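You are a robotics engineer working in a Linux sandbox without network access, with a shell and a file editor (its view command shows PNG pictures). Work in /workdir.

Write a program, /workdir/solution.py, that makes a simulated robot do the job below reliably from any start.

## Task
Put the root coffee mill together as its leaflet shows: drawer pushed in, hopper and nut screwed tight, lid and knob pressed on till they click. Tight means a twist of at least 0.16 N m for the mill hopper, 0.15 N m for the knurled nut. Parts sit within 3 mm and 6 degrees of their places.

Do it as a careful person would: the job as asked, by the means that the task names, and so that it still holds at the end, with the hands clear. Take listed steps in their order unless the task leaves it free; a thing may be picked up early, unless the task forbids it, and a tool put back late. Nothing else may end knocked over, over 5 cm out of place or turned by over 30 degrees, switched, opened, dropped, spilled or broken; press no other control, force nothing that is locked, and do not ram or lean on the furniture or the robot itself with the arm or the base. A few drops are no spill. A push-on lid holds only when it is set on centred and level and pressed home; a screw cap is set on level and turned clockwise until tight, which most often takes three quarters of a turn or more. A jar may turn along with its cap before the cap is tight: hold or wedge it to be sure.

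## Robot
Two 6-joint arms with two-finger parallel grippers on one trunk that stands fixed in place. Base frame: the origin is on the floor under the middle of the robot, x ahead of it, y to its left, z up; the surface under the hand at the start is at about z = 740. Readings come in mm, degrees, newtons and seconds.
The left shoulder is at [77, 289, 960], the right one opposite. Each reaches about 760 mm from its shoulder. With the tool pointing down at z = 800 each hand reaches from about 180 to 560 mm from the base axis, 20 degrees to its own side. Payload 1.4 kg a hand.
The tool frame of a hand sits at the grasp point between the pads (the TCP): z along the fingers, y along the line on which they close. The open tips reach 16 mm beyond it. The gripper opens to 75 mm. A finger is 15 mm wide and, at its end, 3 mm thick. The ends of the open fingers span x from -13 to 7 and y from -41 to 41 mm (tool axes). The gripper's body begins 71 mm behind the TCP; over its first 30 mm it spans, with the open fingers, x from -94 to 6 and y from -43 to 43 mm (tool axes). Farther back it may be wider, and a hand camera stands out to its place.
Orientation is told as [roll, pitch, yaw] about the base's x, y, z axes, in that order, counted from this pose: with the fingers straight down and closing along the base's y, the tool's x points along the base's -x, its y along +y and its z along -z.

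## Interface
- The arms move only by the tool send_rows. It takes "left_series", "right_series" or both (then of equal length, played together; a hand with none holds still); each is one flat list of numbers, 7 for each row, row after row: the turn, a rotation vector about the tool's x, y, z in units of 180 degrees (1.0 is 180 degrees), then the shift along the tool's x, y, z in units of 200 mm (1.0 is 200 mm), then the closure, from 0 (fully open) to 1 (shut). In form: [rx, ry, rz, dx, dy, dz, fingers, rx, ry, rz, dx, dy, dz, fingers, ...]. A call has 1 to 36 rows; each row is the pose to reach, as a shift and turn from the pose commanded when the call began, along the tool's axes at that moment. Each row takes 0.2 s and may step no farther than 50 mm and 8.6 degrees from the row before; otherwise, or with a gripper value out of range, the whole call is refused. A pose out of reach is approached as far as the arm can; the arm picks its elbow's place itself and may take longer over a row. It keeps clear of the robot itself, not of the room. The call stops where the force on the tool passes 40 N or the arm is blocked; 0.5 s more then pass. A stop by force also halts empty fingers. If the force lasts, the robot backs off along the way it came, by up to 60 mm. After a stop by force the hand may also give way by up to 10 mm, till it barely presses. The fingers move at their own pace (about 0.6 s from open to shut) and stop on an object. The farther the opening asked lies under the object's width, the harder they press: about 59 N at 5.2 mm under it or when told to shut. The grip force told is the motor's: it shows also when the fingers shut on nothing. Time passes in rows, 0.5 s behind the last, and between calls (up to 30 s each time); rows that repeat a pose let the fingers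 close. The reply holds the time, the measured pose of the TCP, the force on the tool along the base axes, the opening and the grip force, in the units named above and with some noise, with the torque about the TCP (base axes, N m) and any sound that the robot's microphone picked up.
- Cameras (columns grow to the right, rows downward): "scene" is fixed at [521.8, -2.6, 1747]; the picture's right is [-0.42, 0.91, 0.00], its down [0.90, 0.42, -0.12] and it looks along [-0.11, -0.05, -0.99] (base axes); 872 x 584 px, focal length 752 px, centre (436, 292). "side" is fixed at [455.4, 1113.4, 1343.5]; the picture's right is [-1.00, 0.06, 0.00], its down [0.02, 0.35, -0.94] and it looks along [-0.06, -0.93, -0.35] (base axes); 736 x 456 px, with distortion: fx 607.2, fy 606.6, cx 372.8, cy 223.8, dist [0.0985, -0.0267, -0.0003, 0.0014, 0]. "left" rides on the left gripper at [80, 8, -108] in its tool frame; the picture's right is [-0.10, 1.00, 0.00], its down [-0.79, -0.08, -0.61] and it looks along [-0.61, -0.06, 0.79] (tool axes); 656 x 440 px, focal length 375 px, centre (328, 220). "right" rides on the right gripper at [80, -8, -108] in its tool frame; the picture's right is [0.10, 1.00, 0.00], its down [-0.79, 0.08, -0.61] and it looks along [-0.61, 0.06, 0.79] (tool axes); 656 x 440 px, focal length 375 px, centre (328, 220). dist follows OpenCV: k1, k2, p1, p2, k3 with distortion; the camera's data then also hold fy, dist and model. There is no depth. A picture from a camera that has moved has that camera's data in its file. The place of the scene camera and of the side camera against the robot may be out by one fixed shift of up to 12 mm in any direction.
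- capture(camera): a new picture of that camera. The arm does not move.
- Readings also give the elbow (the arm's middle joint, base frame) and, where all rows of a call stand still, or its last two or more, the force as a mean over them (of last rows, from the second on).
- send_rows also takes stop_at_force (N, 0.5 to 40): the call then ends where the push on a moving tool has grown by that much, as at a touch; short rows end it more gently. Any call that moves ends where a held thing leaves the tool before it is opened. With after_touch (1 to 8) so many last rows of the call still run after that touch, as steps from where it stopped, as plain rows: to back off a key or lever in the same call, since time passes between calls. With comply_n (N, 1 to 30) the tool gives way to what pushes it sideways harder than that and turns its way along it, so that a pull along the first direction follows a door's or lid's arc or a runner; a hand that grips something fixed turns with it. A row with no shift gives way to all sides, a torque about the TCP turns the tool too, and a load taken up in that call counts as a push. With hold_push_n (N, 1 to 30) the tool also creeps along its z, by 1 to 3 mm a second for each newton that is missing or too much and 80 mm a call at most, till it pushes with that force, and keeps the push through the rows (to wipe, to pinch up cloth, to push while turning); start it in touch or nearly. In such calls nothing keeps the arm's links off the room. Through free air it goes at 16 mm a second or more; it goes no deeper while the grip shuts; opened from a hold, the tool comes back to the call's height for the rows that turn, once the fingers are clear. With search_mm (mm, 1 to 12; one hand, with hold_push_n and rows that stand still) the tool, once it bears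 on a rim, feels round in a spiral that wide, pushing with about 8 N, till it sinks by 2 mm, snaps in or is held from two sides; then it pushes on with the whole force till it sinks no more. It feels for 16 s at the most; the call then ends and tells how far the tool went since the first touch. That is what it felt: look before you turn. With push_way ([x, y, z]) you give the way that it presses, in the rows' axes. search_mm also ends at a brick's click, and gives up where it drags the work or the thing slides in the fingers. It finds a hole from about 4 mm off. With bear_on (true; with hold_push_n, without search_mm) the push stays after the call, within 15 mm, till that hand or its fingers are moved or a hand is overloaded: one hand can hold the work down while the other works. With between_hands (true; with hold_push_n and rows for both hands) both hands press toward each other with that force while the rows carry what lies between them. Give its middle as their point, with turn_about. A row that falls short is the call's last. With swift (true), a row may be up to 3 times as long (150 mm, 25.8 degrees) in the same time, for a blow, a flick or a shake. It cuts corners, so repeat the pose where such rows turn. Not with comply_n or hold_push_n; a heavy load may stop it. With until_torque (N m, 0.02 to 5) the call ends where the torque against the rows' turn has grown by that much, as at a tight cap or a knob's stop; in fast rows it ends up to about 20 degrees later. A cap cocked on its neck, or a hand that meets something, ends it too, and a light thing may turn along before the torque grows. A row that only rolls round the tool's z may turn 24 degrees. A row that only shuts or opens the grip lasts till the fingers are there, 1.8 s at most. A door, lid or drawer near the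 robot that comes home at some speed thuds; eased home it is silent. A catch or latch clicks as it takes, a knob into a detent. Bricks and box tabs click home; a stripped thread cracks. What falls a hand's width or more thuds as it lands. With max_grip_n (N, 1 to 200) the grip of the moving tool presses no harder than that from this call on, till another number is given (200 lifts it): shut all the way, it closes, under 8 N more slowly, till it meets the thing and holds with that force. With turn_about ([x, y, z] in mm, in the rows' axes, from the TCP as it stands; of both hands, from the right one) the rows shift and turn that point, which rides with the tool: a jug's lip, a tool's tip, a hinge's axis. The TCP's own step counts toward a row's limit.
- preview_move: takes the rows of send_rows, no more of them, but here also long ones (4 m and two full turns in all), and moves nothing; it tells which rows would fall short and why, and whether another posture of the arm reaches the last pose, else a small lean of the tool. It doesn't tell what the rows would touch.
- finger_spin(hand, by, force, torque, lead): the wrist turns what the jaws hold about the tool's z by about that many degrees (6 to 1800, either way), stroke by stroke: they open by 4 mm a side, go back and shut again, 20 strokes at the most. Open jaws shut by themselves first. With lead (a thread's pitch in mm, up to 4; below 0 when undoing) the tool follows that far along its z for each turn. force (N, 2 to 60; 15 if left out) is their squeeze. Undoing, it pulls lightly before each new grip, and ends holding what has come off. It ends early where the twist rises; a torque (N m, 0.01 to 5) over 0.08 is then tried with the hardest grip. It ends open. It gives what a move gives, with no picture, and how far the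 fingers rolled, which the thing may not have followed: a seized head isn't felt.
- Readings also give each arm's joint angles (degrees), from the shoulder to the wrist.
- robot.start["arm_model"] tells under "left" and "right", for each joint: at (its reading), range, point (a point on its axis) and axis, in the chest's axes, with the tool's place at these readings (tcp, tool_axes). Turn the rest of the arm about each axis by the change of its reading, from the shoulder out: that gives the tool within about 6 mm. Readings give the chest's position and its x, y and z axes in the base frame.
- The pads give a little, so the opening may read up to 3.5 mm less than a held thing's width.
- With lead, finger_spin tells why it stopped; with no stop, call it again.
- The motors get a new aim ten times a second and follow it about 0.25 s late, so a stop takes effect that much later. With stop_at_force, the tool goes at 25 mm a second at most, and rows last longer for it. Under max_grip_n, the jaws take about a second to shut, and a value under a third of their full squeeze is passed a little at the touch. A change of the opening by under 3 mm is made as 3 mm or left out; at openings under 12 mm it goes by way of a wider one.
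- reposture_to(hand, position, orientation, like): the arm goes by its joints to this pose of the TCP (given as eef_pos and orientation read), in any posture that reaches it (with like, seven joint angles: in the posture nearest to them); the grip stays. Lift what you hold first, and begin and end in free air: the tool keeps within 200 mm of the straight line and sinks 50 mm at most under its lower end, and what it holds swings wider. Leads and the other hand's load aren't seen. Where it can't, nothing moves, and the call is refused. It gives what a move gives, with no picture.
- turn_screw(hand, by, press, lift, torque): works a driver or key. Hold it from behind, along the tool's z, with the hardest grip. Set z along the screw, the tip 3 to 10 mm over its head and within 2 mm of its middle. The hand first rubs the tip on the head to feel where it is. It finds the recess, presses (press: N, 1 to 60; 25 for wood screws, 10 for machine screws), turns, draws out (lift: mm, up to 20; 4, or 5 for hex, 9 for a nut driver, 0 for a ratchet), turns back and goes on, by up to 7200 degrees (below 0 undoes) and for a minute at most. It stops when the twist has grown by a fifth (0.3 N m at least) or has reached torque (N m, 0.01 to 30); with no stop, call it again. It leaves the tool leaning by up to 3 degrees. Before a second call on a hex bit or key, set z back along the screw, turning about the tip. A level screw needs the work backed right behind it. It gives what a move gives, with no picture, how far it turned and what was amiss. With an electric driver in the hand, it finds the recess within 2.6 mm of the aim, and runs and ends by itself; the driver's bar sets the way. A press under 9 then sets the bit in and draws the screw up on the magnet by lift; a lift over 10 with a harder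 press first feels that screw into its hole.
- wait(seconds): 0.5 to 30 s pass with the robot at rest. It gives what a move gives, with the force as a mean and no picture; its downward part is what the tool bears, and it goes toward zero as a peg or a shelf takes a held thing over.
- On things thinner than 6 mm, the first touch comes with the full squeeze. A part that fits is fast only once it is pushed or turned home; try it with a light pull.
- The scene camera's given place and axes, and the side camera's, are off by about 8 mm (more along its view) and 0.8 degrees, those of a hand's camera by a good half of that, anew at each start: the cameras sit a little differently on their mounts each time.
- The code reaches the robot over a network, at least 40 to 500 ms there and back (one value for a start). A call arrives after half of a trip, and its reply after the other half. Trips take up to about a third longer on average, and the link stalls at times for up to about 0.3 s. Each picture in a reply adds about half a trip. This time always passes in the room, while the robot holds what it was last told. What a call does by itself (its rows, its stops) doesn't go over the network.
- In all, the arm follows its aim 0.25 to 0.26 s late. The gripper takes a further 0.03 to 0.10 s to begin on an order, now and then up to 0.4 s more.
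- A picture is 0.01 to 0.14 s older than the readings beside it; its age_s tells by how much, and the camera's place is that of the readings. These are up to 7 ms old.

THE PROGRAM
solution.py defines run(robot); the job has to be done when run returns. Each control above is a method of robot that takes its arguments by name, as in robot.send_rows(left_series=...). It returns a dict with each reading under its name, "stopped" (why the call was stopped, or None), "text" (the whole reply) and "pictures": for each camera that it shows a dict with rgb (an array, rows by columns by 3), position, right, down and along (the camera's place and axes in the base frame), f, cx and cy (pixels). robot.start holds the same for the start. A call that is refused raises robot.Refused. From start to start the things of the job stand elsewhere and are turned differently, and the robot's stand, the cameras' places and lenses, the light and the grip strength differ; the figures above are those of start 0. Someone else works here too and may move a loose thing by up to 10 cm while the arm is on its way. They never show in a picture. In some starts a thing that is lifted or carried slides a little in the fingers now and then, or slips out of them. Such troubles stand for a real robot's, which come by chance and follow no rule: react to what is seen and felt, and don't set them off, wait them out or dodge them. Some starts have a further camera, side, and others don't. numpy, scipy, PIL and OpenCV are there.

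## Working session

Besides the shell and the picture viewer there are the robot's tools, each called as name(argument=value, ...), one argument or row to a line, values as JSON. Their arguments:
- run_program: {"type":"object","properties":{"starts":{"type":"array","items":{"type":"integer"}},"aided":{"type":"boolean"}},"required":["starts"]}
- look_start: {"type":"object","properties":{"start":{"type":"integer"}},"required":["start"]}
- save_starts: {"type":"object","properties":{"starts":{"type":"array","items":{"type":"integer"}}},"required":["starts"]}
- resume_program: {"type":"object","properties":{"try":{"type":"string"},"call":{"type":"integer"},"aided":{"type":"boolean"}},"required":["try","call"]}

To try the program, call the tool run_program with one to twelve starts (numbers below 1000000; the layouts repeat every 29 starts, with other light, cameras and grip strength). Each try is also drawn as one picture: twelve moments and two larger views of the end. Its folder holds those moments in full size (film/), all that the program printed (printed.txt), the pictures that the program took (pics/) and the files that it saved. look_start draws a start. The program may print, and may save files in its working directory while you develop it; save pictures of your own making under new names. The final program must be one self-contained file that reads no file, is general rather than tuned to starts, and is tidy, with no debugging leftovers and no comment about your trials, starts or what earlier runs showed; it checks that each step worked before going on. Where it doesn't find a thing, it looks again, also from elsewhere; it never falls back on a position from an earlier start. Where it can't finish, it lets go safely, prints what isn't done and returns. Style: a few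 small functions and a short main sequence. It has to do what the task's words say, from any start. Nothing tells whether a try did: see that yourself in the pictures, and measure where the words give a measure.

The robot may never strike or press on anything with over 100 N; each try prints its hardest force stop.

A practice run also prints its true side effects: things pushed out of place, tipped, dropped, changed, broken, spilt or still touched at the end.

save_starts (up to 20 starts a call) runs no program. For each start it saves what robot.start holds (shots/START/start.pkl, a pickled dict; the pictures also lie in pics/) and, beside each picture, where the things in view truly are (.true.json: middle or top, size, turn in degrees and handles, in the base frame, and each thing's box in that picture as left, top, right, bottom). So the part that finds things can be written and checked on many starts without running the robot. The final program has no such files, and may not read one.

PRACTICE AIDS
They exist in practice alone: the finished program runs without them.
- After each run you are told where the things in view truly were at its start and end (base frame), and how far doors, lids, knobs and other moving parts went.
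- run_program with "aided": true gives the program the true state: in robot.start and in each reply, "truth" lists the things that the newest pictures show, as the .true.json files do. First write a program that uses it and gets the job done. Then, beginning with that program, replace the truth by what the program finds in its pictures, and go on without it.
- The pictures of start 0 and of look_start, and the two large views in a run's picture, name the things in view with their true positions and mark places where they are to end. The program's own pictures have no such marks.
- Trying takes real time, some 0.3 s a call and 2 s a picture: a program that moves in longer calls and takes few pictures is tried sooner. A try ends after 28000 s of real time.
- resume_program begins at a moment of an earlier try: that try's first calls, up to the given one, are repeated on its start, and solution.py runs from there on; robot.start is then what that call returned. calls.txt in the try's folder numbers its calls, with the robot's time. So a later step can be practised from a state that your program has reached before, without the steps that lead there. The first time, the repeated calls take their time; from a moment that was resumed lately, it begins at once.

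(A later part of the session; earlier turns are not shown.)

run_program(
  starts=[7,13,10,11,17,21,18,16,20,22,23,28],
)

```text
start 7: the program ran to its end; ended at 1039 s after 365 calls; force stops 0; side effects: none; picture: runs/038_start7/film.png
truly, at the start (base frame, mm): mill drawer middle [427.0, -162.0, 758.0], turned -10.0 degrees; burr spindle middle [474.0, -268.0, 794.0], turned -166.0 degrees; ring burr middle [543.0, 6.0, 748.0], turned -86.0 degrees; spacer ring middle [672.0, -116.0, 744.0], turned -37.0 degrees; mill crank middle [518.0, 131.0, 753.0], turned -25.0 degrees; mill hopper middle [654.0, 17.0, 765.0], turned -94.0 degrees; hopper lid middle [363.0, -300.0, 749.0], turned -169.0 degrees; knurled nut middle [284.0, -32.0, 748.0], turned -166.0 degrees; crank knob middle [439.0, 67.0, 754.0], turned 171.0 degrees; roof peg middle [252.0, -380.0, 760.0], turned -135.0 degrees; spindle block middle [474.0, -268.0, 748.0], turned -166.0 degrees; peg block middle [235.0, -397.0, 751.0], turned -135.0 degrees; roof peg middle [218.0, -414.0, 760.0], turned -135.0 degrees; leaf drying tray middle [136.0, -305.0, 751.0], turned -135.0 degrees; vent cowl middle [277.0, -475.0, 755.0], turned -135.0 degrees; coffee mill leaflet middle [676.0, -308.0, 873.0], turned -138.0 degrees
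truly, at the end (base frame, mm): mill drawer middle [551.0, -97.0, 770.0], turned -135.0 degrees; burr spindle middle [564.0, -111.0, 856.0], turned -150.0 degrees; ring burr middle [564.0, -110.0, 828.0], turned -87.0 degrees; spacer ring middle [660.0, -109.0, 744.0], turned -51.0 degrees; mill crank middle [518.0, 131.0, 753.0], turned -25.0 degrees; mill hopper middle [564.0, -111.0, 845.0], turned -1.0 degrees; hopper lid middle [564.0, -111.0, 874.0], turned -123.0 degrees; knurled nut middle [284.0, -32.0, 748.0], turned -166.0 degrees; crank knob middle [439.0, 67.0, 754.0], turned 171.0 degrees; root drying tray middle [153.0, -507.0, 751.0], turned -135.0 degrees; roof peg middle [218.0, -414.0, 760.0], turned -135.0 degrees; vent cowl middle [277.0, -475.0, 755.0], turned -135.0 degrees; peg block middle [235.0, -397.0, 751.0], turned -135.0 degrees; roof peg middle [252.0, -380.0, 760.0], turned -135.0 degrees; leaf drying tray middle [136.0, -305.0, 751.0], turned -135.0 degrees; drying safe leaflet middle [227.0, -863.0, 873.0], turned -135.0 degrees
truly, parts that move: yellow mailer right inner wall turns from 90 (shut) to 0 (open) degrees: 0 at the start, 0 to 0 on the way, 0 at the end; yellow mailer right wall top turns from 90 (shut) to 0 (open) degrees: 0 at the start, 0 to 0 on the way, 0 at the end
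Trouble with the spacer: the fingers missed the spacer
Trouble with the spacer: there is no way to take the spacer
Trouble with the spacer: there is no way to take the spacer
Trouble with the spacer: there is no way to take the spacer
Trouble with the spacer: there is no way to take the spacer
Trouble with the spacer: there is no way to take the spacer
Not done: spacer, crank, nut, knob

start 13: the program ran to its end; ended at 1619 s after 399 calls; force stops 0; side effects: none; picture: runs/038_start13/film.png
truly, at the start (base frame, mm): mill drawer middle [556.0, 115.0, 758.0], turned -55.0 degrees; burr spindle middle [388.0, -169.0, 794.0], turned -137.0 degrees; ring burr middle [435.0, -247.0, 748.0], turned 114.0 degrees; spacer ring middle [293.0, -234.0, 744.0], turned -64.0 degrees; mill crank middle [228.0, -123.0, 753.0], turned 74.0 degrees; mill hopper middle [656.0, 58.0, 765.0], turned 172.0 degrees; hopper lid middle [345.0, 1.0, 749.0], turned 14.0 degrees; knurled nut middle [398.0, -94.0, 748.0], turned -137.0 degrees; crank knob middle [618.0, -87.0, 754.0], turned 18.0 degrees; spindle block middle [388.0, -169.0, 748.0], turned -137.0 degrees; roof peg middle [216.0, -345.0, 760.0], turned -135.0 degrees; peg block middle [199.0, -362.0, 751.0], turned -135.0 degrees; roof peg middle [182.0, -379.0, 760.0], turned -135.0 degrees; vent cowl middle [242.0, -440.0, 755.0], turned -135.0 degrees; leaf drying tray middle [100.0, -270.0, 751.0], turned -135.0 degrees; coffee mill leaflet middle [700.0, -238.0, 873.0], turned -126.0 degrees
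truly, at the end (base frame, mm): mill drawer middle [515.0, -63.0, 770.0], turned -135.0 degrees; burr spindle middle [388.0, -169.0, 794.0], turned -136.0 degrees; ring burr middle [435.0, -247.0, 748.0], turned 114.0 degrees; spacer ring middle [293.0, -234.0, 744.0], turned -64.0 degrees; mill crank middle [228.0, -123.0, 753.0], turned 74.0 degrees; mill hopper middle [656.0, 58.0, 765.0], turned 172.0 degrees; hopper lid middle [345.0, 1.0, 749.0], turned 14.0 degrees; knurled nut middle [398.0, -94.0, 748.0], turned -137.0 degrees; crank knob middle [618.0, -87.0, 754.0], turned 18.0 degrees; root drying tray middle [118.0, -472.0, 751.0], turned -135.0 degrees; roof peg middle [182.0, -379.0, 760.0], turned -135.0 degrees; vent cowl middle [242.0, -440.0, 755.0], turned -135.0 degrees; peg block middle [199.0, -362.0, 751.0], turned -135.0 degrees; roof peg middle [216.0, -345.0, 760.0], turned -135.0 degrees; drying safe leaflet middle [191.0, -828.0, 873.0], turned -135.0 degrees; leaf drying tray middle [100.0, -270.0, 751.0], turned -135.0 degrees
truly, parts that move: yellow mailer right inner wall turns from 90 (shut) to 0 (open) degrees: 0 at the start, 0 to 0 on the way, 0 at the end; yellow mailer right wall top turns from 90 (shut) to 0 (open) degrees: 0 at the start, 0 to 0 on the way, 0 at the end; yellow mailer right outer wall turns from 90 (shut) to 0 (open) degrees: -0 at the start, -0 to -0 on the way, -0 at the end; yellow mailer right back ear turns from 90 (shut) to 0 (open) degrees: 0 at the start, 0 to 0 on the way, 0 at the end; yellow mailer right front ear turns from 90 (shut) to 0 (open) degrees: -0 at the start, -0 to -0 on the way, -0 at the end
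Trouble with the spindle: the spindle was not found
Trouble with the spindle: the spindle was not found
Trouble with the spindle: the spindle was not found
Trouble with the spindle: the spindle was not found
Trouble with the spindle: the spindle was not found
Not done: spindle, burr, hopper, lid, spacer, crank, nut, knob

start 10: the program ran to its end; ended at 1730 s after 575 calls; force stops 0; side effects: none; picture: runs/038_start10/film.png
truly, at the start (base frame, mm): mill drawer middle [295.0, 358.0, 758.0], turned 93.0 degrees; burr spindle middle [428.0, 176.0, 794.0], turned -95.0 degrees; ring burr middle [258.0, 455.0, 748.0], turned 98.0 degrees; spacer ring middle [266.0, 167.0, 744.0], turned 129.0 degrees; mill crank middle [318.0, 99.0, 753.0], turned 96.0 degrees; mill hopper middle [458.0, 469.0, 765.0], turned 106.0 degrees; hopper lid middle [452.0, 17.0, 749.0], turned 161.0 degrees; knurled nut middle [373.0, 478.0, 748.0], turned -122.0 degrees; crank knob middle [524.0, 305.0, 754.0], turned 98.0 degrees; roof peg middle [397.0, -91.0, 760.0], turned -90.0 degrees; leaf drying tray middle [262.0, -120.0, 751.0], turned -90.0 degrees; roof peg middle [397.0, -139.0, 760.0], turned -90.0 degrees; peg block middle [397.0, -115.0, 751.0], turned -90.0 degrees; spindle block middle [428.0, 176.0, 748.0], turned -95.0 degrees; vent cowl middle [482.0, -140.0, 755.0], turned -90.0 degrees; flower drying tray middle [262.0, -270.0, 751.0], turned -90.0 degrees
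truly, at the end (base frame, mm): mill drawer middle [408.0, 320.0, 770.0], turned -90.0 degrees; burr spindle middle [427.0, 319.0, 856.0], turned -8.0 degrees; ring burr middle [428.0, 320.0, 828.0], turned 99.0 degrees; spacer ring middle [427.0, 320.0, 887.0], turned -169.0 degrees; mill crank middle [427.0, 287.0, 905.0], turned -91.0 degrees; mill hopper middle [427.0, 320.0, 845.0], turned -131.0 degrees; hopper lid middle [427.0, 320.0, 874.0], turned -169.0 degrees; knurled nut middle [427.0, 319.0, 909.0], turned -109.0 degrees; crank knob middle [426.0, 254.0, 915.0], turned 76.0 degrees; root coffee carton middle [247.0, 690.0, 750.0], turned 7.0 degrees; safe roof middle [272.0, -655.0, 757.0], turned -90.0 degrees; flower drying tray middle [262.0, -270.0, 751.0], turned -90.0 degrees; mesh screen middle [457.0, -631.0, 799.0], turned 0.0 degrees
truly, parts that move: yellow mailer right inner wall turns from 90 (shut) to 0 (open) degrees: 0 at the start, 0 to 0 on the way, 0 at the end; yellow mailer right wall top turns from 90 (shut) to 0 (open) degrees: 0 at the start, 0 to 0 on the way, 0 at the end; yellow mailer right outer wall turns from 90 (shut) to 0 (open) degrees: -0 at the start, -0 to -0 on the way, -0 at the end
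Trouble with the knob: the knob has shifted in the fingers
The mill is put together.

start 11: the program ran to its end; ended at 1629 s after 537 calls; force stops 0; side effects: none; picture: runs/038_start11/film.png
truly, at the start (base frame, mm): mill drawer middle [221.0, 458.0, 758.0], turned -149.0 degrees; burr spindle middle [523.0, 223.0, 794.0], turned -102.0 degrees; ring burr middle [207.0, 267.0, 748.0], turned 170.0 degrees; spacer ring middle [438.0, 241.0, 744.0], turned 128.0 degrees; mill crank middle [322.0, 142.0, 753.0], turned -36.0 degrees; mill hopper middle [351.0, 480.0, 765.0], turned 114.0 degrees; hopper lid middle [302.0, 258.0, 749.0], turned 152.0 degrees; knurled nut middle [568.0, 517.0, 748.0], turned 160.0 degrees; crank knob middle [447.0, 492.0, 754.0], turned -160.0 degrees; leaf drying tray middle [262.0, -70.0, 751.0], turned -90.0 degrees; roof peg middle [397.0, -41.0, 760.0], turned -90.0 degrees; roof peg middle [397.0, -89.0, 760.0], turned -90.0 degrees; peg block middle [397.0, -65.0, 751.0], turned -90.0 degrees; vent cowl middle [482.0, -90.0, 755.0], turned -90.0 degrees; flower drying tray middle [262.0, -220.0, 751.0], turned -90.0 degrees; root drying tray middle [417.0, -200.0, 751.0], turned -90.0 degrees
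truly, at the end (base frame, mm): mill drawer middle [408.0, 371.0, 770.0], turned -90.0 degrees; burr spindle middle [427.0, 369.0, 856.0], turned 172.0 degrees; ring burr middle [428.0, 370.0, 828.0], turned -54.0 degrees; spacer ring middle [427.0, 369.0, 887.0], turned 160.0 degrees; mill crank middle [427.0, 337.0, 905.0], turned -90.0 degrees; mill hopper middle [427.0, 370.0, 845.0], turned -134.0 degrees; hopper lid middle [427.0, 370.0, 874.0], turned 173.0 degrees; knurled nut middle [427.0, 369.0, 909.0], turned -7.0 degrees; crank knob middle [427.0, 304.0, 915.0], turned 169.0 degrees; safe roof middle [272.0, -605.0, 757.0], turned -90.0 degrees; root coffee carton middle [247.0, 740.0, 750.0], turned 7.0 degrees; mesh screen middle [457.0, -581.0, 799.0], turned 0.0 degrees
truly, parts that move: yellow mailer right inner wall turns from 90 (shut) to 0 (open) degrees: 0 at the start, 0 to 0 on the way, 0 at the end; yellow mailer right front ear turns from 90 (shut) to 0 (open) degrees: -0 at the start, -0 to -0 on the way, -0 at the end; yellow mailer right wall top turns from 90 (shut) to 0 (open) degrees: 0 at the start, 0 to 0 on the way, 0 at the end
Trouble with the lid: the left arm did not arrive: stopped in row 8 (left hand): the held thing left the tool; the commanded pose is now the measured one
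The mill is put together.

start 17: the program ran to its end; ended at 1731 s after 596 calls; force stops 0; side effects: none; picture: runs/038_start17/film.png
truly, at the start (base frame, mm): mill drawer middle [522.0, 336.0, 758.0], turned 95.0 degrees; burr spindle middle [339.0, 283.0, 794.0], turned -93.0 degrees; ring burr middle [469.0, 253.0, 748.0], turned -56.0 degrees; spacer ring middle [318.0, 402.0, 744.0], turned -137.0 degrees; mill crank middle [323.0, 115.0, 753.0], turned 178.0 degrees; mill hopper middle [351.0, 607.0, 765.0], turned -56.0 degrees; hopper lid middle [243.0, 455.0, 749.0], turned 0.0 degrees; knurled nut middle [346.0, 495.0, 748.0], turned 79.0 degrees; crank knob middle [541.0, 503.0, 754.0], turned 61.0 degrees; root drying tray middle [417.0, -150.0, 751.0], turned -90.0 degrees; flower drying tray middle [262.0, -170.0, 751.0], turned -90.0 degrees; mesh screen middle [457.0, -531.0, 799.0], turned 0.0 degrees; roof peg middle [397.0, -39.0, 760.0], turned -90.0 degrees; spindle block middle [339.0, 283.0, 748.0], turned -93.0 degrees; vent cowl middle [482.0, -40.0, 755.0], turned -90.0 degrees; safe roof middle [272.0, -555.0, 757.0], turned -90.0 degrees
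truly, at the end (base frame, mm): mill drawer middle [408.0, 419.0, 770.0], turned -90.0 degrees; burr spindle middle [427.0, 420.0, 856.0], turned -10.0 degrees; ring burr middle [427.0, 420.0, 828.0], turned -40.0 degrees; spacer ring middle [427.0, 420.0, 887.0], turned 139.0 degrees; mill crank middle [426.0, 387.0, 905.0], turned -92.0 degrees; mill hopper middle [427.0, 420.0, 845.0], turned 36.0 degrees; hopper lid middle [427.0, 420.0, 874.0], turned 14.0 degrees; knurled nut middle [427.0, 419.0, 909.0], turned 43.0 degrees; crank knob middle [424.0, 354.0, 915.0], turned 61.0 degrees; safe roof middle [272.0, -555.0, 757.0], turned -90.0 degrees; root coffee carton middle [247.0, 790.0, 750.0], turned 7.0 degrees; mesh screen middle [457.0, -531.0, 799.0], turned 0.0 degrees
truly, parts that move: yellow mailer right inner wall turns from 90 (shut) to 0 (open) degrees: 0 at the start, 0 to 0 on the way, 0 at the end; yellow mailer right wall top turns from 90 (shut) to 0 (open) degrees: 0 at the start, 0 to 0 on the way, 0 at the end; yellow mailer right outer wall turns from 90 (shut) to 0 (open) degrees: -0 at the start, -0 to -0 on the way, -0 at the end
Trouble with the drawer: the drawer is not home
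The mill is put together.

start 21: the program ran to its end; ended at 2005 s after 608 calls; force stops 0; side effects: none; picture: runs/038_start21/film.png
truly, at the start (base frame, mm): mill drawer middle [369.0, 71.0, 758.0], turned -146.0 degrees; burr spindle middle [473.0, -233.0, 794.0], turned -125.0 degrees; ring burr middle [221.0, -218.0, 748.0], turned 55.0 degrees; spacer ring middle [376.0, -78.0, 744.0], turned -161.0 degrees; mill crank middle [462.0, 5.0, 753.0], turned 149.0 degrees; mill hopper middle [594.0, -7.0, 765.0], turned 152.0 degrees; hopper lid middle [324.0, -276.0, 749.0], turned 154.0 degrees; knurled nut middle [556.0, -179.0, 748.0], turned 13.0 degrees; crank knob middle [292.0, -16.0, 754.0], turned 25.0 degrees; spindle block middle [473.0, -233.0, 748.0], turned -125.0 degrees; roof peg middle [181.0, -380.0, 760.0], turned -135.0 degrees; peg block middle [164.0, -397.0, 751.0], turned -135.0 degrees; roof peg middle [147.0, -414.0, 760.0], turned -135.0 degrees; vent cowl middle [206.0, -475.0, 755.0], turned -135.0 degrees; leaf drying tray middle [65.0, -305.0, 751.0], turned -135.0 degrees; coffee mill leaflet middle [667.0, -286.0, 873.0], turned -135.0 degrees
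truly, at the end (base frame, mm): mill drawer middle [480.0, -97.0, 770.0], turned -135.0 degrees; burr spindle middle [493.0, -111.0, 856.0], turned -52.0 degrees; ring burr middle [493.0, -111.0, 828.0], turned 150.0 degrees; spacer ring middle [493.0, -111.0, 887.0], turned -174.0 degrees; mill crank middle [470.0, -134.0, 905.0], turned -135.0 degrees; mill hopper middle [493.0, -111.0, 845.0], turned -81.0 degrees; hopper lid middle [493.0, -111.0, 874.0], turned 168.0 degrees; knurled nut middle [492.0, -112.0, 909.0], turned 88.0 degrees; crank knob middle [446.0, -158.0, 915.0], turned -21.0 degrees; roof peg middle [147.0, -414.0, 760.0], turned -135.0 degrees; vent cowl middle [206.0, -475.0, 755.0], turned -135.0 degrees; root drying tray middle [83.0, -507.0, 751.0], turned -135.0 degrees; roof peg middle [181.0, -380.0, 760.0], turned -135.0 degrees; peg block middle [164.0, -397.0, 751.0], turned -135.0 degrees; leaf drying tray middle [65.0, -305.0, 751.0], turned -135.0 degrees; drying safe leaflet middle [156.0, -863.0, 873.0], turned -135.0 degrees
truly, parts that move: yellow mailer right inner wall turns from 90 (shut) to 0 (open) degrees: 0 at the start, 0 to 0 on the way, 0 at the end; yellow mailer right wall top turns from 90 (shut) to 0 (open) degrees: 0 at the start, 0 to 0 on the way, 0 at the end; yellow mailer right outer wall turns from 90 (shut) to 0 (open) degrees: -0 at the start, -0 to -0 on the way, -0 at the end
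The mill is put together.

start 18: the program ran to its end; ended at 2247 s after 681 calls; force stops 0; side effects: none; picture: runs/038_start18/film.png
truly, at the start (base frame, mm): mill drawer middle [631.0, 57.0, 758.0], turned 45.0 degrees; burr spindle middle [423.0, -307.0, 794.0], turned -146.0 degrees; ring burr middle [448.0, -41.0, 748.0], turned -3.0 degrees; spacer ring middle [225.0, -143.0, 744.0], turned 5.0 degrees; mill crank middle [382.0, -110.0, 753.0], turned 156.0 degrees; mill hopper middle [754.0, -90.0, 765.0], turned -67.0 degrees; hopper lid middle [558.0, -255.0, 749.0], turned -131.0 degrees; knurled nut middle [548.0, 44.0, 748.0], turned 167.0 degrees; crank knob middle [408.0, 64.0, 754.0], turned 79.0 degrees; spindle block middle [423.0, -307.0, 748.0], turned -146.0 degrees; roof peg middle [216.0, -416.0, 760.0], turned -135.0 degrees; peg block middle [199.0, -433.0, 751.0], turned -135.0 degrees; roof peg middle [182.0, -450.0, 760.0], turned -135.0 degrees; leaf drying tray middle [100.0, -341.0, 751.0], turned -135.0 degrees; vent cowl middle [242.0, -511.0, 755.0], turned -135.0 degrees; root drying tray middle [118.0, -542.0, 751.0], turned -135.0 degrees
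truly, at the end (base frame, mm): mill drawer middle [515.0, -133.0, 770.0], turned -135.0 degrees; burr spindle middle [528.0, -147.0, 856.0], turned 126.0 degrees; ring burr middle [528.0, -146.0, 828.0], turned -19.0 degrees; spacer ring middle [528.0, -147.0, 887.0], turned -69.0 degrees; mill crank middle [505.0, -169.0, 905.0], turned -136.0 degrees; mill hopper middle [528.0, -146.0, 845.0], turned 71.0 degrees; hopper lid middle [528.0, -146.0, 874.0], turned -87.0 degrees; knurled nut middle [528.0, -147.0, 909.0], turned 132.0 degrees; crank knob middle [481.0, -192.0, 915.0], turned 49.0 degrees; roof peg middle [182.0, -450.0, 760.0], turned -135.0 degrees; root drying tray middle [118.0, -542.0, 751.0], turned -135.0 degrees; vent cowl middle [242.0, -511.0, 755.0], turned -135.0 degrees; roof peg middle [216.0, -416.0, 760.0], turned -135.0 degrees; peg block middle [199.0, -433.0, 751.0], turned -135.0 degrees; leaf drying tray middle [100.0, -341.0, 751.0], turned -135.0 degrees; drying safe leaflet middle [191.0, -899.0, 873.0], turned -135.0 degrees
truly, parts that move: yellow mailer right inner wall turns from 90 (shut) to 0 (open) degrees: 0 at the start, 0 to 0 on the way, 0 at the end; yellow mailer right wall top turns from 90 (shut) to 0 (open) degrees: 0 at the start, 0 to 0 on the way, 0 at the end; yellow mailer right outer wall turns from 90 (shut) to 0 (open) degrees: -0 at the start, -0 to -0 on the way, -0 at the end; yellow mailer right lid wing turns from 90 (shut) to 0 (open) degrees: 0 at the start, 0 to 0 on the way, 0 at the end; yellow mailer right back ear turns from 90 (shut) to 0 (open) degrees: 0 at the start, 0 to 0 on the way, 0 at the end; yellow mailer right front ear turns from 90 (shut) to 0 (open) degrees: -0 at the start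, -0 to -0 on the way, -0 at the end
The mill is put together.

start 16: the program ran to its end; ended at 1728 s after 549 calls; force stops 0; side effects: none; picture: runs/038_start16/film.png
truly, at the start (base frame, mm): mill drawer middle [495.0, 37.0, 758.0], turned 101.0 degrees; burr spindle middle [484.0, -286.0, 794.0], turned -132.0 degrees; ring burr middle [684.0, -82.0, 748.0], turned 38.0 degrees; spacer ring middle [520.0, -222.0, 744.0], turned -95.0 degrees; mill crank middle [348.0, -206.0, 753.0], turned -39.0 degrees; mill hopper middle [585.0, -163.0, 765.0], turned 81.0 degrees; hopper lid middle [212.0, -116.0, 749.0], turned 84.0 degrees; knurled nut middle [361.0, 91.0, 748.0], turned 46.0 degrees; crank knob middle [421.0, 136.0, 754.0], turned 129.0 degrees; vent cowl middle [206.0, -475.0, 755.0], turned -135.0 degrees; roof peg middle [147.0, -414.0, 760.0], turned -135.0 degrees; roof peg middle [181.0, -380.0, 760.0], turned -135.0 degrees; peg block middle [164.0, -397.0, 751.0], turned -135.0 degrees; root drying tray middle [83.0, -507.0, 751.0], turned -135.0 degrees; leaf drying tray middle [65.0, -305.0, 751.0], turned -135.0 degrees; spindle block middle [484.0, -286.0, 748.0], turned -132.0 degrees
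truly, at the end (base frame, mm): mill drawer middle [480.0, -98.0, 770.0], turned -135.0 degrees; burr spindle middle [493.0, -111.0, 856.0], turned 128.0 degrees; ring burr middle [493.0, -111.0, 828.0], turned 9.0 degrees; spacer ring middle [492.0, -111.0, 887.0], turned -101.0 degrees; mill crank middle [470.0, -134.0, 905.0], turned -135.0 degrees; mill hopper middle [493.0, -111.0, 845.0], turned -111.0 degrees; hopper lid middle [493.0, -111.0, 874.0], turned 158.0 degrees; knurled nut middle [492.0, -112.0, 909.0], turned -58.0 degrees; crank knob middle [446.0, -158.0, 915.0], turned 97.0 degrees; roof peg middle [147.0, -414.0, 760.0], turned -135.0 degrees; vent cowl middle [206.0, -475.0, 755.0], turned -135.0 degrees; root drying tray middle [83.0, -507.0, 751.0], turned -135.0 degrees; roof peg middle [181.0, -380.0, 760.0], turned -135.0 degrees; peg block middle [164.0, -397.0, 751.0], turned -135.0 degrees; leaf drying tray middle [65.0, -305.0, 751.0], turned -135.0 degrees; drying safe leaflet middle [156.0, -863.0, 873.0], turned -135.0 degrees
truly, parts that move: yellow mailer right inner wall turns from 90 (shut) to 0 (open) degrees: 0 at the start, 0 to 0 on the way, 0 at the end; yellow mailer right lid wing turns from 90 (shut) to 0 (open) degrees: 0 at the start, 0 to 0 on the way, 0 at the end; yellow mailer right wall top turns from 90 (shut) to 0 (open) degrees: 0 at the start, 0 to 0 on the way, 0 at the end; yellow mailer right front ear turns from 90 (shut) to 0 (open) degrees: -0 at the start, -0 to -0 on the way, -0 at the end; yellow mailer right outer wall turns from 90 (shut) to 0 (open) degrees: -0 at the start, -0 to -0 on the way, -0 at the end
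The mill is put together.

start 20: the program ran to its end; ended at 1227 s after 397 calls; force stops 0; side effects: mill bush is still touched; picture: runs/038_start20/film.png
truly, at the start (base frame, mm): mill drawer middle [507.0, 41.0, 758.0], turned -159.0 degrees; burr spindle middle [413.0, -245.0, 794.0], turned -140.0 degrees; ring burr middle [334.0, -356.0, 748.0], turned -112.0 degrees; spacer ring middle [184.0, -105.0, 744.0], turned 13.0 degrees; mill crank middle [388.0, 83.0, 753.0], turned -128.0 degrees; mill hopper middle [624.0, -2.0, 765.0], turned 138.0 degrees; hopper lid middle [240.0, -166.0, 749.0], turned -69.0 degrees; knurled nut middle [703.0, -45.0, 748.0], turned -21.0 degrees; crank knob middle [381.0, -65.0, 754.0], turned -165.0 degrees; spindle block middle [413.0, -245.0, 748.0], turned -140.0 degrees; roof peg middle [181.0, -380.0, 760.0], turned -135.0 degrees; peg block middle [164.0, -397.0, 751.0], turned -135.0 degrees; roof peg middle [147.0, -414.0, 760.0], turned -135.0 degrees; leaf drying tray middle [65.0, -305.0, 751.0], turned -135.0 degrees; vent cowl middle [206.0, -475.0, 755.0], turned -135.0 degrees; coffee mill leaflet middle [602.0, -357.0, 873.0], turned -132.0 degrees
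truly, at the end (base frame, mm): mill drawer middle [479.0, -98.0, 770.0], turned -135.0 degrees; burr spindle middle [493.0, -111.0, 856.0], turned 135.0 degrees; ring burr middle [493.0, -111.0, 828.0], turned -68.0 degrees; spacer ring middle [182.0, -106.0, 781.0], turned 8.0 degrees; mill crank middle [388.0, 83.0, 753.0], turned -128.0 degrees; mill hopper middle [493.0, -111.0, 845.0], turned -70.0 degrees; hopper lid middle [493.0, -111.0, 874.0], turned -112.0 degrees; knurled nut middle [703.0, -45.0, 748.0], turned -21.0 degrees; crank knob middle [308.0, -28.0, 754.0], turned 179.0 degrees; leaf drying tray middle [65.0, -305.0, 751.0], turned -135.0 degrees; spindle block middle [415.0, -245.0, 748.0], turned -140.0 degrees; roof peg middle [181.0, -380.0, 760.0], turned -135.0 degrees; peg block middle [164.0, -397.0, 751.0], turned -135.0 degrees; roof peg middle [147.0, -414.0, 760.0], turned -135.0 degrees; vent cowl middle [206.0, -475.0, 755.0], turned -135.0 degrees; flower drying tray middle [-41.0, -412.0, 751.0], turned -135.0 degrees
truly, parts that move: yellow mailer right inner wall turns from 90 (shut) to 0 (open) degrees: 0 at the start, 0 to 0 on the way, 0 at the end; yellow mailer right wall top turns from 90 (shut) to 0 (open) degrees: 0 at the start, 0 to 0 on the way, 0 at the end; yellow mailer right back ear turns from 90 (shut) to 0 (open) degrees: 0 at the start, 0 to 0 on the way, 0 at the end
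Trouble with the spacer: the right arm did not arrive: out of reach
Trouble with the spacer: the right arm did not arrive: out of reach
Trouble with the spacer: the right arm did not arrive: out of reach
Trouble with the spacer: the right arm did not arrive: out of reach
Trouble with the spacer: the right arm did not arrive: out of reach
Trouble with the hands: the right arm did not arrive: out of reach
Trouble with the hands: the right arm did not arrive: out of reach
Trouble with the hands: the right arm did not arrive: out of reach
Trouble with the hands: the right arm did not arrive: out of reach
Trouble with the hands: the right arm did not arrive: out of reach
Not done: spacer, crank, nut, knob

start 22: the program ran to its end; ended at 1664 s after 533 calls; force stops 2, the hardest at 40 N; side effects: none; picture: runs/038_start22/film.png
truly, at the start (base frame, mm): mill drawer middle [434.0, 115.0, 758.0], turned 168.0 degrees; burr spindle middle [623.0, -198.0, 794.0], turned -106.0 degrees; ring burr middle [541.0, 91.0, 748.0], turned -75.0 degrees; spacer ring middle [355.0, -146.0, 744.0], turned -119.0 degrees; mill crank middle [377.0, -75.0, 753.0], turned 29.0 degrees; mill hopper middle [656.0, 50.0, 765.0], turned 97.0 degrees; hopper lid middle [487.0, -159.0, 749.0], turned 20.0 degrees; knurled nut middle [711.0, 164.0, 748.0], turned -143.0 degrees; crank knob middle [480.0, -30.0, 754.0], turned 122.0 degrees; root coffee carton middle [397.0, 340.0, 750.0], turned 7.0 degrees; wrapped soap middle [542.0, 345.0, 749.0], turned -5.0 degrees; leaf drying tray middle [412.0, -470.0, 751.0], turned -90.0 degrees; spindle block middle [623.0, -198.0, 748.0], turned -106.0 degrees; yellow mailer right inner wall middle [455.0,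 444.0, 741.0], turned to 0.0 degrees (shut 90.0, open 0.0); roof peg middle [547.0, -441.0, 760.0], turned -90.0 degrees
truly, at the end (base frame, mm): mill drawer middle [557.0, -30.0, 770.0], turned -88.0 degrees; burr spindle middle [577.0, -30.0, 856.0], turned -85.0 degrees; ring burr middle [578.0, -30.0, 828.0], turned -83.0 degrees; spacer ring middle [577.0, -30.0, 887.0], turned -119.0 degrees; mill crank middle [611.0, -28.0, 901.0], turned 5.0 degrees; mill hopper middle [577.0, -30.0, 845.0], turned -134.0 degrees; hopper lid middle [577.0, -30.0, 874.0], turned 5.0 degrees; knurled nut middle [702.0, 175.0, 749.0], turned 122.0 degrees; crank knob middle [444.0, -383.0, 754.0], turned 107.0 degrees; leaf drying tray middle [412.0, -470.0, 751.0], turned -90.0 degrees; flower drying tray middle [412.0, -620.0, 751.0], turned -90.0 degrees
truly, parts that move: yellow mailer right inner wall turns from 90 (shut) to 0 (open) degrees: 0 at the start, 0 to 0 on the way, 0 at the end; yellow mailer right lid wing turns from 90 (shut) to 0 (open) degrees: 0 at the start, 0 to 0 on the way, 0 at the end; yellow mailer right front ear turns from 90 (shut) to 0 (open) degrees: -0 at the start, -0 to -0 on the way, -0 at the end; yellow mailer front wall turns from 90 (shut) to 0 (open) degrees: 0 at the start, 0 to 0 on the way, 0 at the end; yellow mailer right outer wall turns from 90 (shut) to 0 (open) degrees: -0 at the start, -0 to -0 on the way, -0 at the end
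Trouble with the lid: the right arm did not arrive: stopped in row 6 (right hand): the force on the tool passed its limit at 40 N (the readings are from after the stop); the commanded pose is now the measured one
Trouble with the crank: the right arm did not arrive: stopped in row 8 (right hand): the force on the tool passed its limit at 40 N (the readings are from after the stop); the commanded pose is now the measured one
Trouble with the nut: the left arm did not arrive: stopped in row 8 (left hand): the held thing left the tool; the commanded pose is now the measured one
Trouble with the nut: there is no way to take the nut
Trouble with the nut: there is no way to take the nut
Trouble with the nut: there is no way to take the nut
Trouble with the nut: there is no way to take the nut
Trouble with the nut: there is no way to take the nut
Not done: nut, knob, crank

start 23: the program ran to its end; ended at 2496 s after 741 calls; force stops 0; side effects: none; picture: runs/038_start23/film.png
truly, at the start (base frame, mm): mill drawer middle [398.0, 2.0, 758.0], turned 71.0 degrees; burr spindle middle [395.0, -219.0, 794.0], turned -112.0 degrees; ring burr middle [274.0, -314.0, 748.0], turned -172.0 degrees; spacer ring middle [361.0, -100.0, 744.0], turned -45.0 degrees; mill crank middle [502.0, 138.0, 753.0], turned -27.0 degrees; mill hopper middle [613.0, 25.0, 765.0], turned -141.0 degrees; hopper lid middle [252.0, -139.0, 749.0], turned -149.0 degrees; knurled nut middle [599.0, -130.0, 748.0], turned 76.0 degrees; crank knob middle [513.0, 8.0, 754.0], turned -163.0 degrees; spindle block middle [395.0, -219.0, 748.0], turned -112.0 degrees; roof peg middle [181.0, -380.0, 760.0], turned -135.0 degrees; peg block middle [164.0, -397.0, 751.0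], turned -135.0 degrees; leaf drying tray middle [65.0, -305.0, 751.0], turned -135.0 degrees; roof peg middle [147.0, -414.0, 760.0], turned -135.0 degrees; vent cowl middle [206.0, -475.0, 755.0], turned -135.0 degrees; coffee mill leaflet middle [670.0, -286.0, 873.0], turned -137.0 degrees
truly, at the end (base frame, mm): mill drawer middle [480.0, -98.0, 770.0], turned -135.0 degrees; burr spindle middle [493.0, -111.0, 856.0], turned -141.0 degrees; ring burr middle [493.0, -111.0, 828.0], turned -83.0 degrees; spacer ring middle [493.0, -111.0, 887.0], turned -73.0 degrees; mill crank middle [470.0, -134.0, 905.0], turned -135.0 degrees; mill hopper middle [493.0, -111.0, 845.0], turned -4.0 degrees; hopper lid middle [493.0, -111.0, 874.0], turned 165.0 degrees; knurled nut middle [492.0, -112.0, 909.0], turned 138.0 degrees; crank knob middle [446.0, -158.0, 915.0], turned -179.0 degrees; root drying tray middle [83.0, -507.0, 751.0], turned -135.0 degrees; roof peg middle [147.0, -414.0, 760.0], turned -135.0 degrees; vent cowl middle [206.0, -475.0, 755.0], turned -135.0 degrees; roof peg middle [181.0, -380.0, 760.0], turned -135.0 degrees; peg block middle [164.0, -397.0, 751.0], turned -135.0 degrees; leaf drying tray middle [65.0, -305.0, 751.0], turned -135.0 degrees; drying safe leaflet middle [156.0, -863.0, 873.0], turned -135.0 degrees
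truly, parts that move: yellow mailer right inner wall turns from 90 (shut) to 0 (open) degrees: 0 at the start, 0 to 0 on the way, 0 at the end; yellow mailer right wall top turns from 90 (shut) to 0 (open) degrees: 0 at the start, 0 to 0 on the way, 0 at the end; yellow mailer right back ear turns from 90 (shut) to 0 (open) degrees: 0 at the start, 0 to 0 on the way, 0 at the end; yellow mailer right outer wall turns from 90 (shut) to 0 (open) degrees: -0 at the start, -0 to -0 on the way, -0 at the end
Trouble with the drawer: the drawer has shifted in the fingers
Trouble with the drawer: the drawer has shifted in the fingers
Trouble with the drawer: the drawer has shifted in the fingers
Trouble with the crank: the right arm did not arrive: stopped in row 7 (right hand): the held thing left the tool; the commanded pose is now the measured one
The mill is put together.

start 28: the program crashed; ended at 3810 s after 825 calls; force stops 0; side effects: none; picture: runs/038_start28/film.png
truly, at the start (base frame, mm): mill drawer middle [645.0, 9.0, 758.0], turned 58.0 degrees; burr spindle middle [428.0, -296.0, 794.0], turned -151.0 degrees; ring burr middle [543.0, -271.0, 748.0], turned -143.0 degrees; spacer ring middle [383.0, -213.0, 744.0], turned 9.0 degrees; mill crank middle [312.0, -120.0, 753.0], turned 12.0 degrees; mill hopper middle [699.0, -121.0, 765.0], turned 20.0 degrees; hopper lid middle [536.0, 81.0, 749.0], turned 58.0 degrees; knurled nut middle [595.0, -227.0, 748.0], turned -113.0 degrees; crank knob middle [450.0, -83.0, 754.0], turned 161.0 degrees; roof peg middle [182.0, -450.0, 760.0], turned -135.0 degrees; vent cowl middle [242.0, -511.0, 755.0], turned -135.0 degrees; roof peg middle [216.0, -416.0, 760.0], turned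 -135.0 degrees; peg block middle [199.0, -433.0, 751.0], turned -135.0 degrees; root drying tray middle [118.0, -542.0, 751.0], turned -135.0 degrees; leaf drying tray middle [100.0, -341.0, 751.0], turned -135.0 degrees; flower drying tray middle [-6.0, -447.0, 751.0], turned -135.0 degrees
truly, at the end (base frame, mm): mill drawer middle [645.0, 9.0, 758.0], turned 58.0 degrees; burr spindle middle [428.0, -296.0, 794.0], turned -151.0 degrees; ring burr middle [543.0, -271.0, 748.0], turned -143.0 degrees; spacer ring middle [383.0, -213.0, 744.0], turned 9.0 degrees; mill crank middle [312.0, -120.0, 753.0], turned 12.0 degrees; mill hopper middle [699.0, -121.0, 765.0], turned 20.0 degrees; hopper lid middle [536.0, 81.0, 749.0], turned 58.0 degrees; knurled nut middle [595.0, -227.0, 748.0], turned -113.0 degrees; crank knob middle [450.0, -83.0, 754.0], turned 161.0 degrees; roof peg middle [182.0, -450.0, 760.0], turned -135.0 degrees; root drying tray middle [118.0, -542.0, 751.0], turned -135.0 degrees; roof peg middle [216.0, -416.0, 760.0], turned -135.0 degrees; vent cowl middle [242.0, -511.0, 755.0], turned -135.0 degrees; peg block middle [199.0, -433.0, 751.0], turned -135.0 degrees; flower drying tray middle [-6.0, -447.0, 751.0], turned -135.0 degrees; leaf drying tray middle [100.0, -341.0, 751.0], turned -135.0 degrees
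truly, parts that move: yellow mailer right inner wall turns from 90 (shut) to 0 (open) degrees: 0 at the start, 0 to 0 on the way, 0 at the end; yellow mailer right wall top turns from 90 (shut) to 0 (open) degrees: 0 at the start, 0 to 0 on the way, 0 at the end; yellow mailer right outer wall turns from 90 (shut) to 0 (open) degrees: -0 at the start, -0 to -0 on the way, -0 at the end
Trouble with the drawer: the way for the drawer could not be cleared
Trouble with the drawer: the way for the drawer could not be cleared
Trouble with the drawer: the way for the drawer could not be cleared
Trouble with the drawer: the way for the drawer could not be cleared
Traceback (most recent call last):
  File "solution.py", line 2344, in run
    try: return _run(_Log(robot))
                ~~~~^^^^^^^^^^^^^
  File "solution.py", line 2251, in run
    while left and attempt(hands, *left[0]):
                   ~~~~~~~^^^^^^^^^^^^^^^^^
  File "solution.py", line 2307, in traced
    r = fn(*a, **k)
  File "solution.py", line 2229, in attempt
    step(hands, name)
    ~~~~^^^^^^^^^^^^^
  File "solution.py", line 2083, in slide_in
    fetch(hands, name)
    ~~~~~^^^^^^^^^^^^^
  File "solution.py", line 1900, in fetch
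    hands.use(carry.arm)
    ~~~~~~~~~^^^^^^^^^^^
  File "solution.py", line 1549, in use
    self.park()
    ~~~~~~~~~^^
  File "solution.py", line 1545, in park
    self.travel(self.arm.pose_at(PARK[self.arm.side]))
    ~~~~~~~~~~~^^^^^^^^^^^^^^^^^^^^^^^^^^^^^^^^^^^^^^^
  File "solution.py", line 1541, in travel
    self.arm.follow(self.planner.route(self.arm, goal, load))
    ~~~~~~~~~~~~~~~^^^^^^^^^^^^^^^^^^^^^^^^^^^^^^^^^^^^^^^^^^
  File "solution.py", line 2333, in _f
    q0 = self.q; _follow(self, path, *a, **k)
                 ~~~~~~~^^^^^^^^^^^^^^^^^^^^^
  File "solution.py", line 724, in follow
    if self.play(aims):
       ~~~~~~~~~^^^^^^
  File "solution.py", line 2307, in traced
    r = fn(*a, **k)
  File "solution.py", line 694, in play
    reply = self.robot.send_rows(**{self.side + '_series': rows.ravel().tolist()}, **options)
  File "solution.py", line 2274, in call
    if s.t > _CAP[0]: raise RuntimeError('time cap')
                      ^^^^^^^^^^^^^^^^^^^^^^^^^^^^^^
RuntimeError: time cap
```

```bash
cd /workdir; wc -l src/*.py; ls runs | tail -15; cat dev/build.sh
```

```text
   135 src/1_geometry.py
   211 src/2_shapes.py
   258 src/3_vision.py
   230 src/4_arm.py
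   261 src/5_bench.py
   415 src/6_plan.py
   365 src/7_hands.py
   379 src/8_job.py
  2254 total
037_start5
037_start7
037_start8
038_start10
038_start11
038_start13
038_start16
038_start17
038_start18
038_start20
038_start21
038_start22
038_start23
038_start28
038_start7
#!/bin/bash
# usage: build.sh [extra files appended]
cd /workdir; cat src/[1-9]*.py > dev/sol.py; cp dev/sol.py solution.py
for f in "$@"; do cat $f >> solution.py; done
python3 -c "import ast;ast.parse(open('/workdir/solution.py').read())"
```

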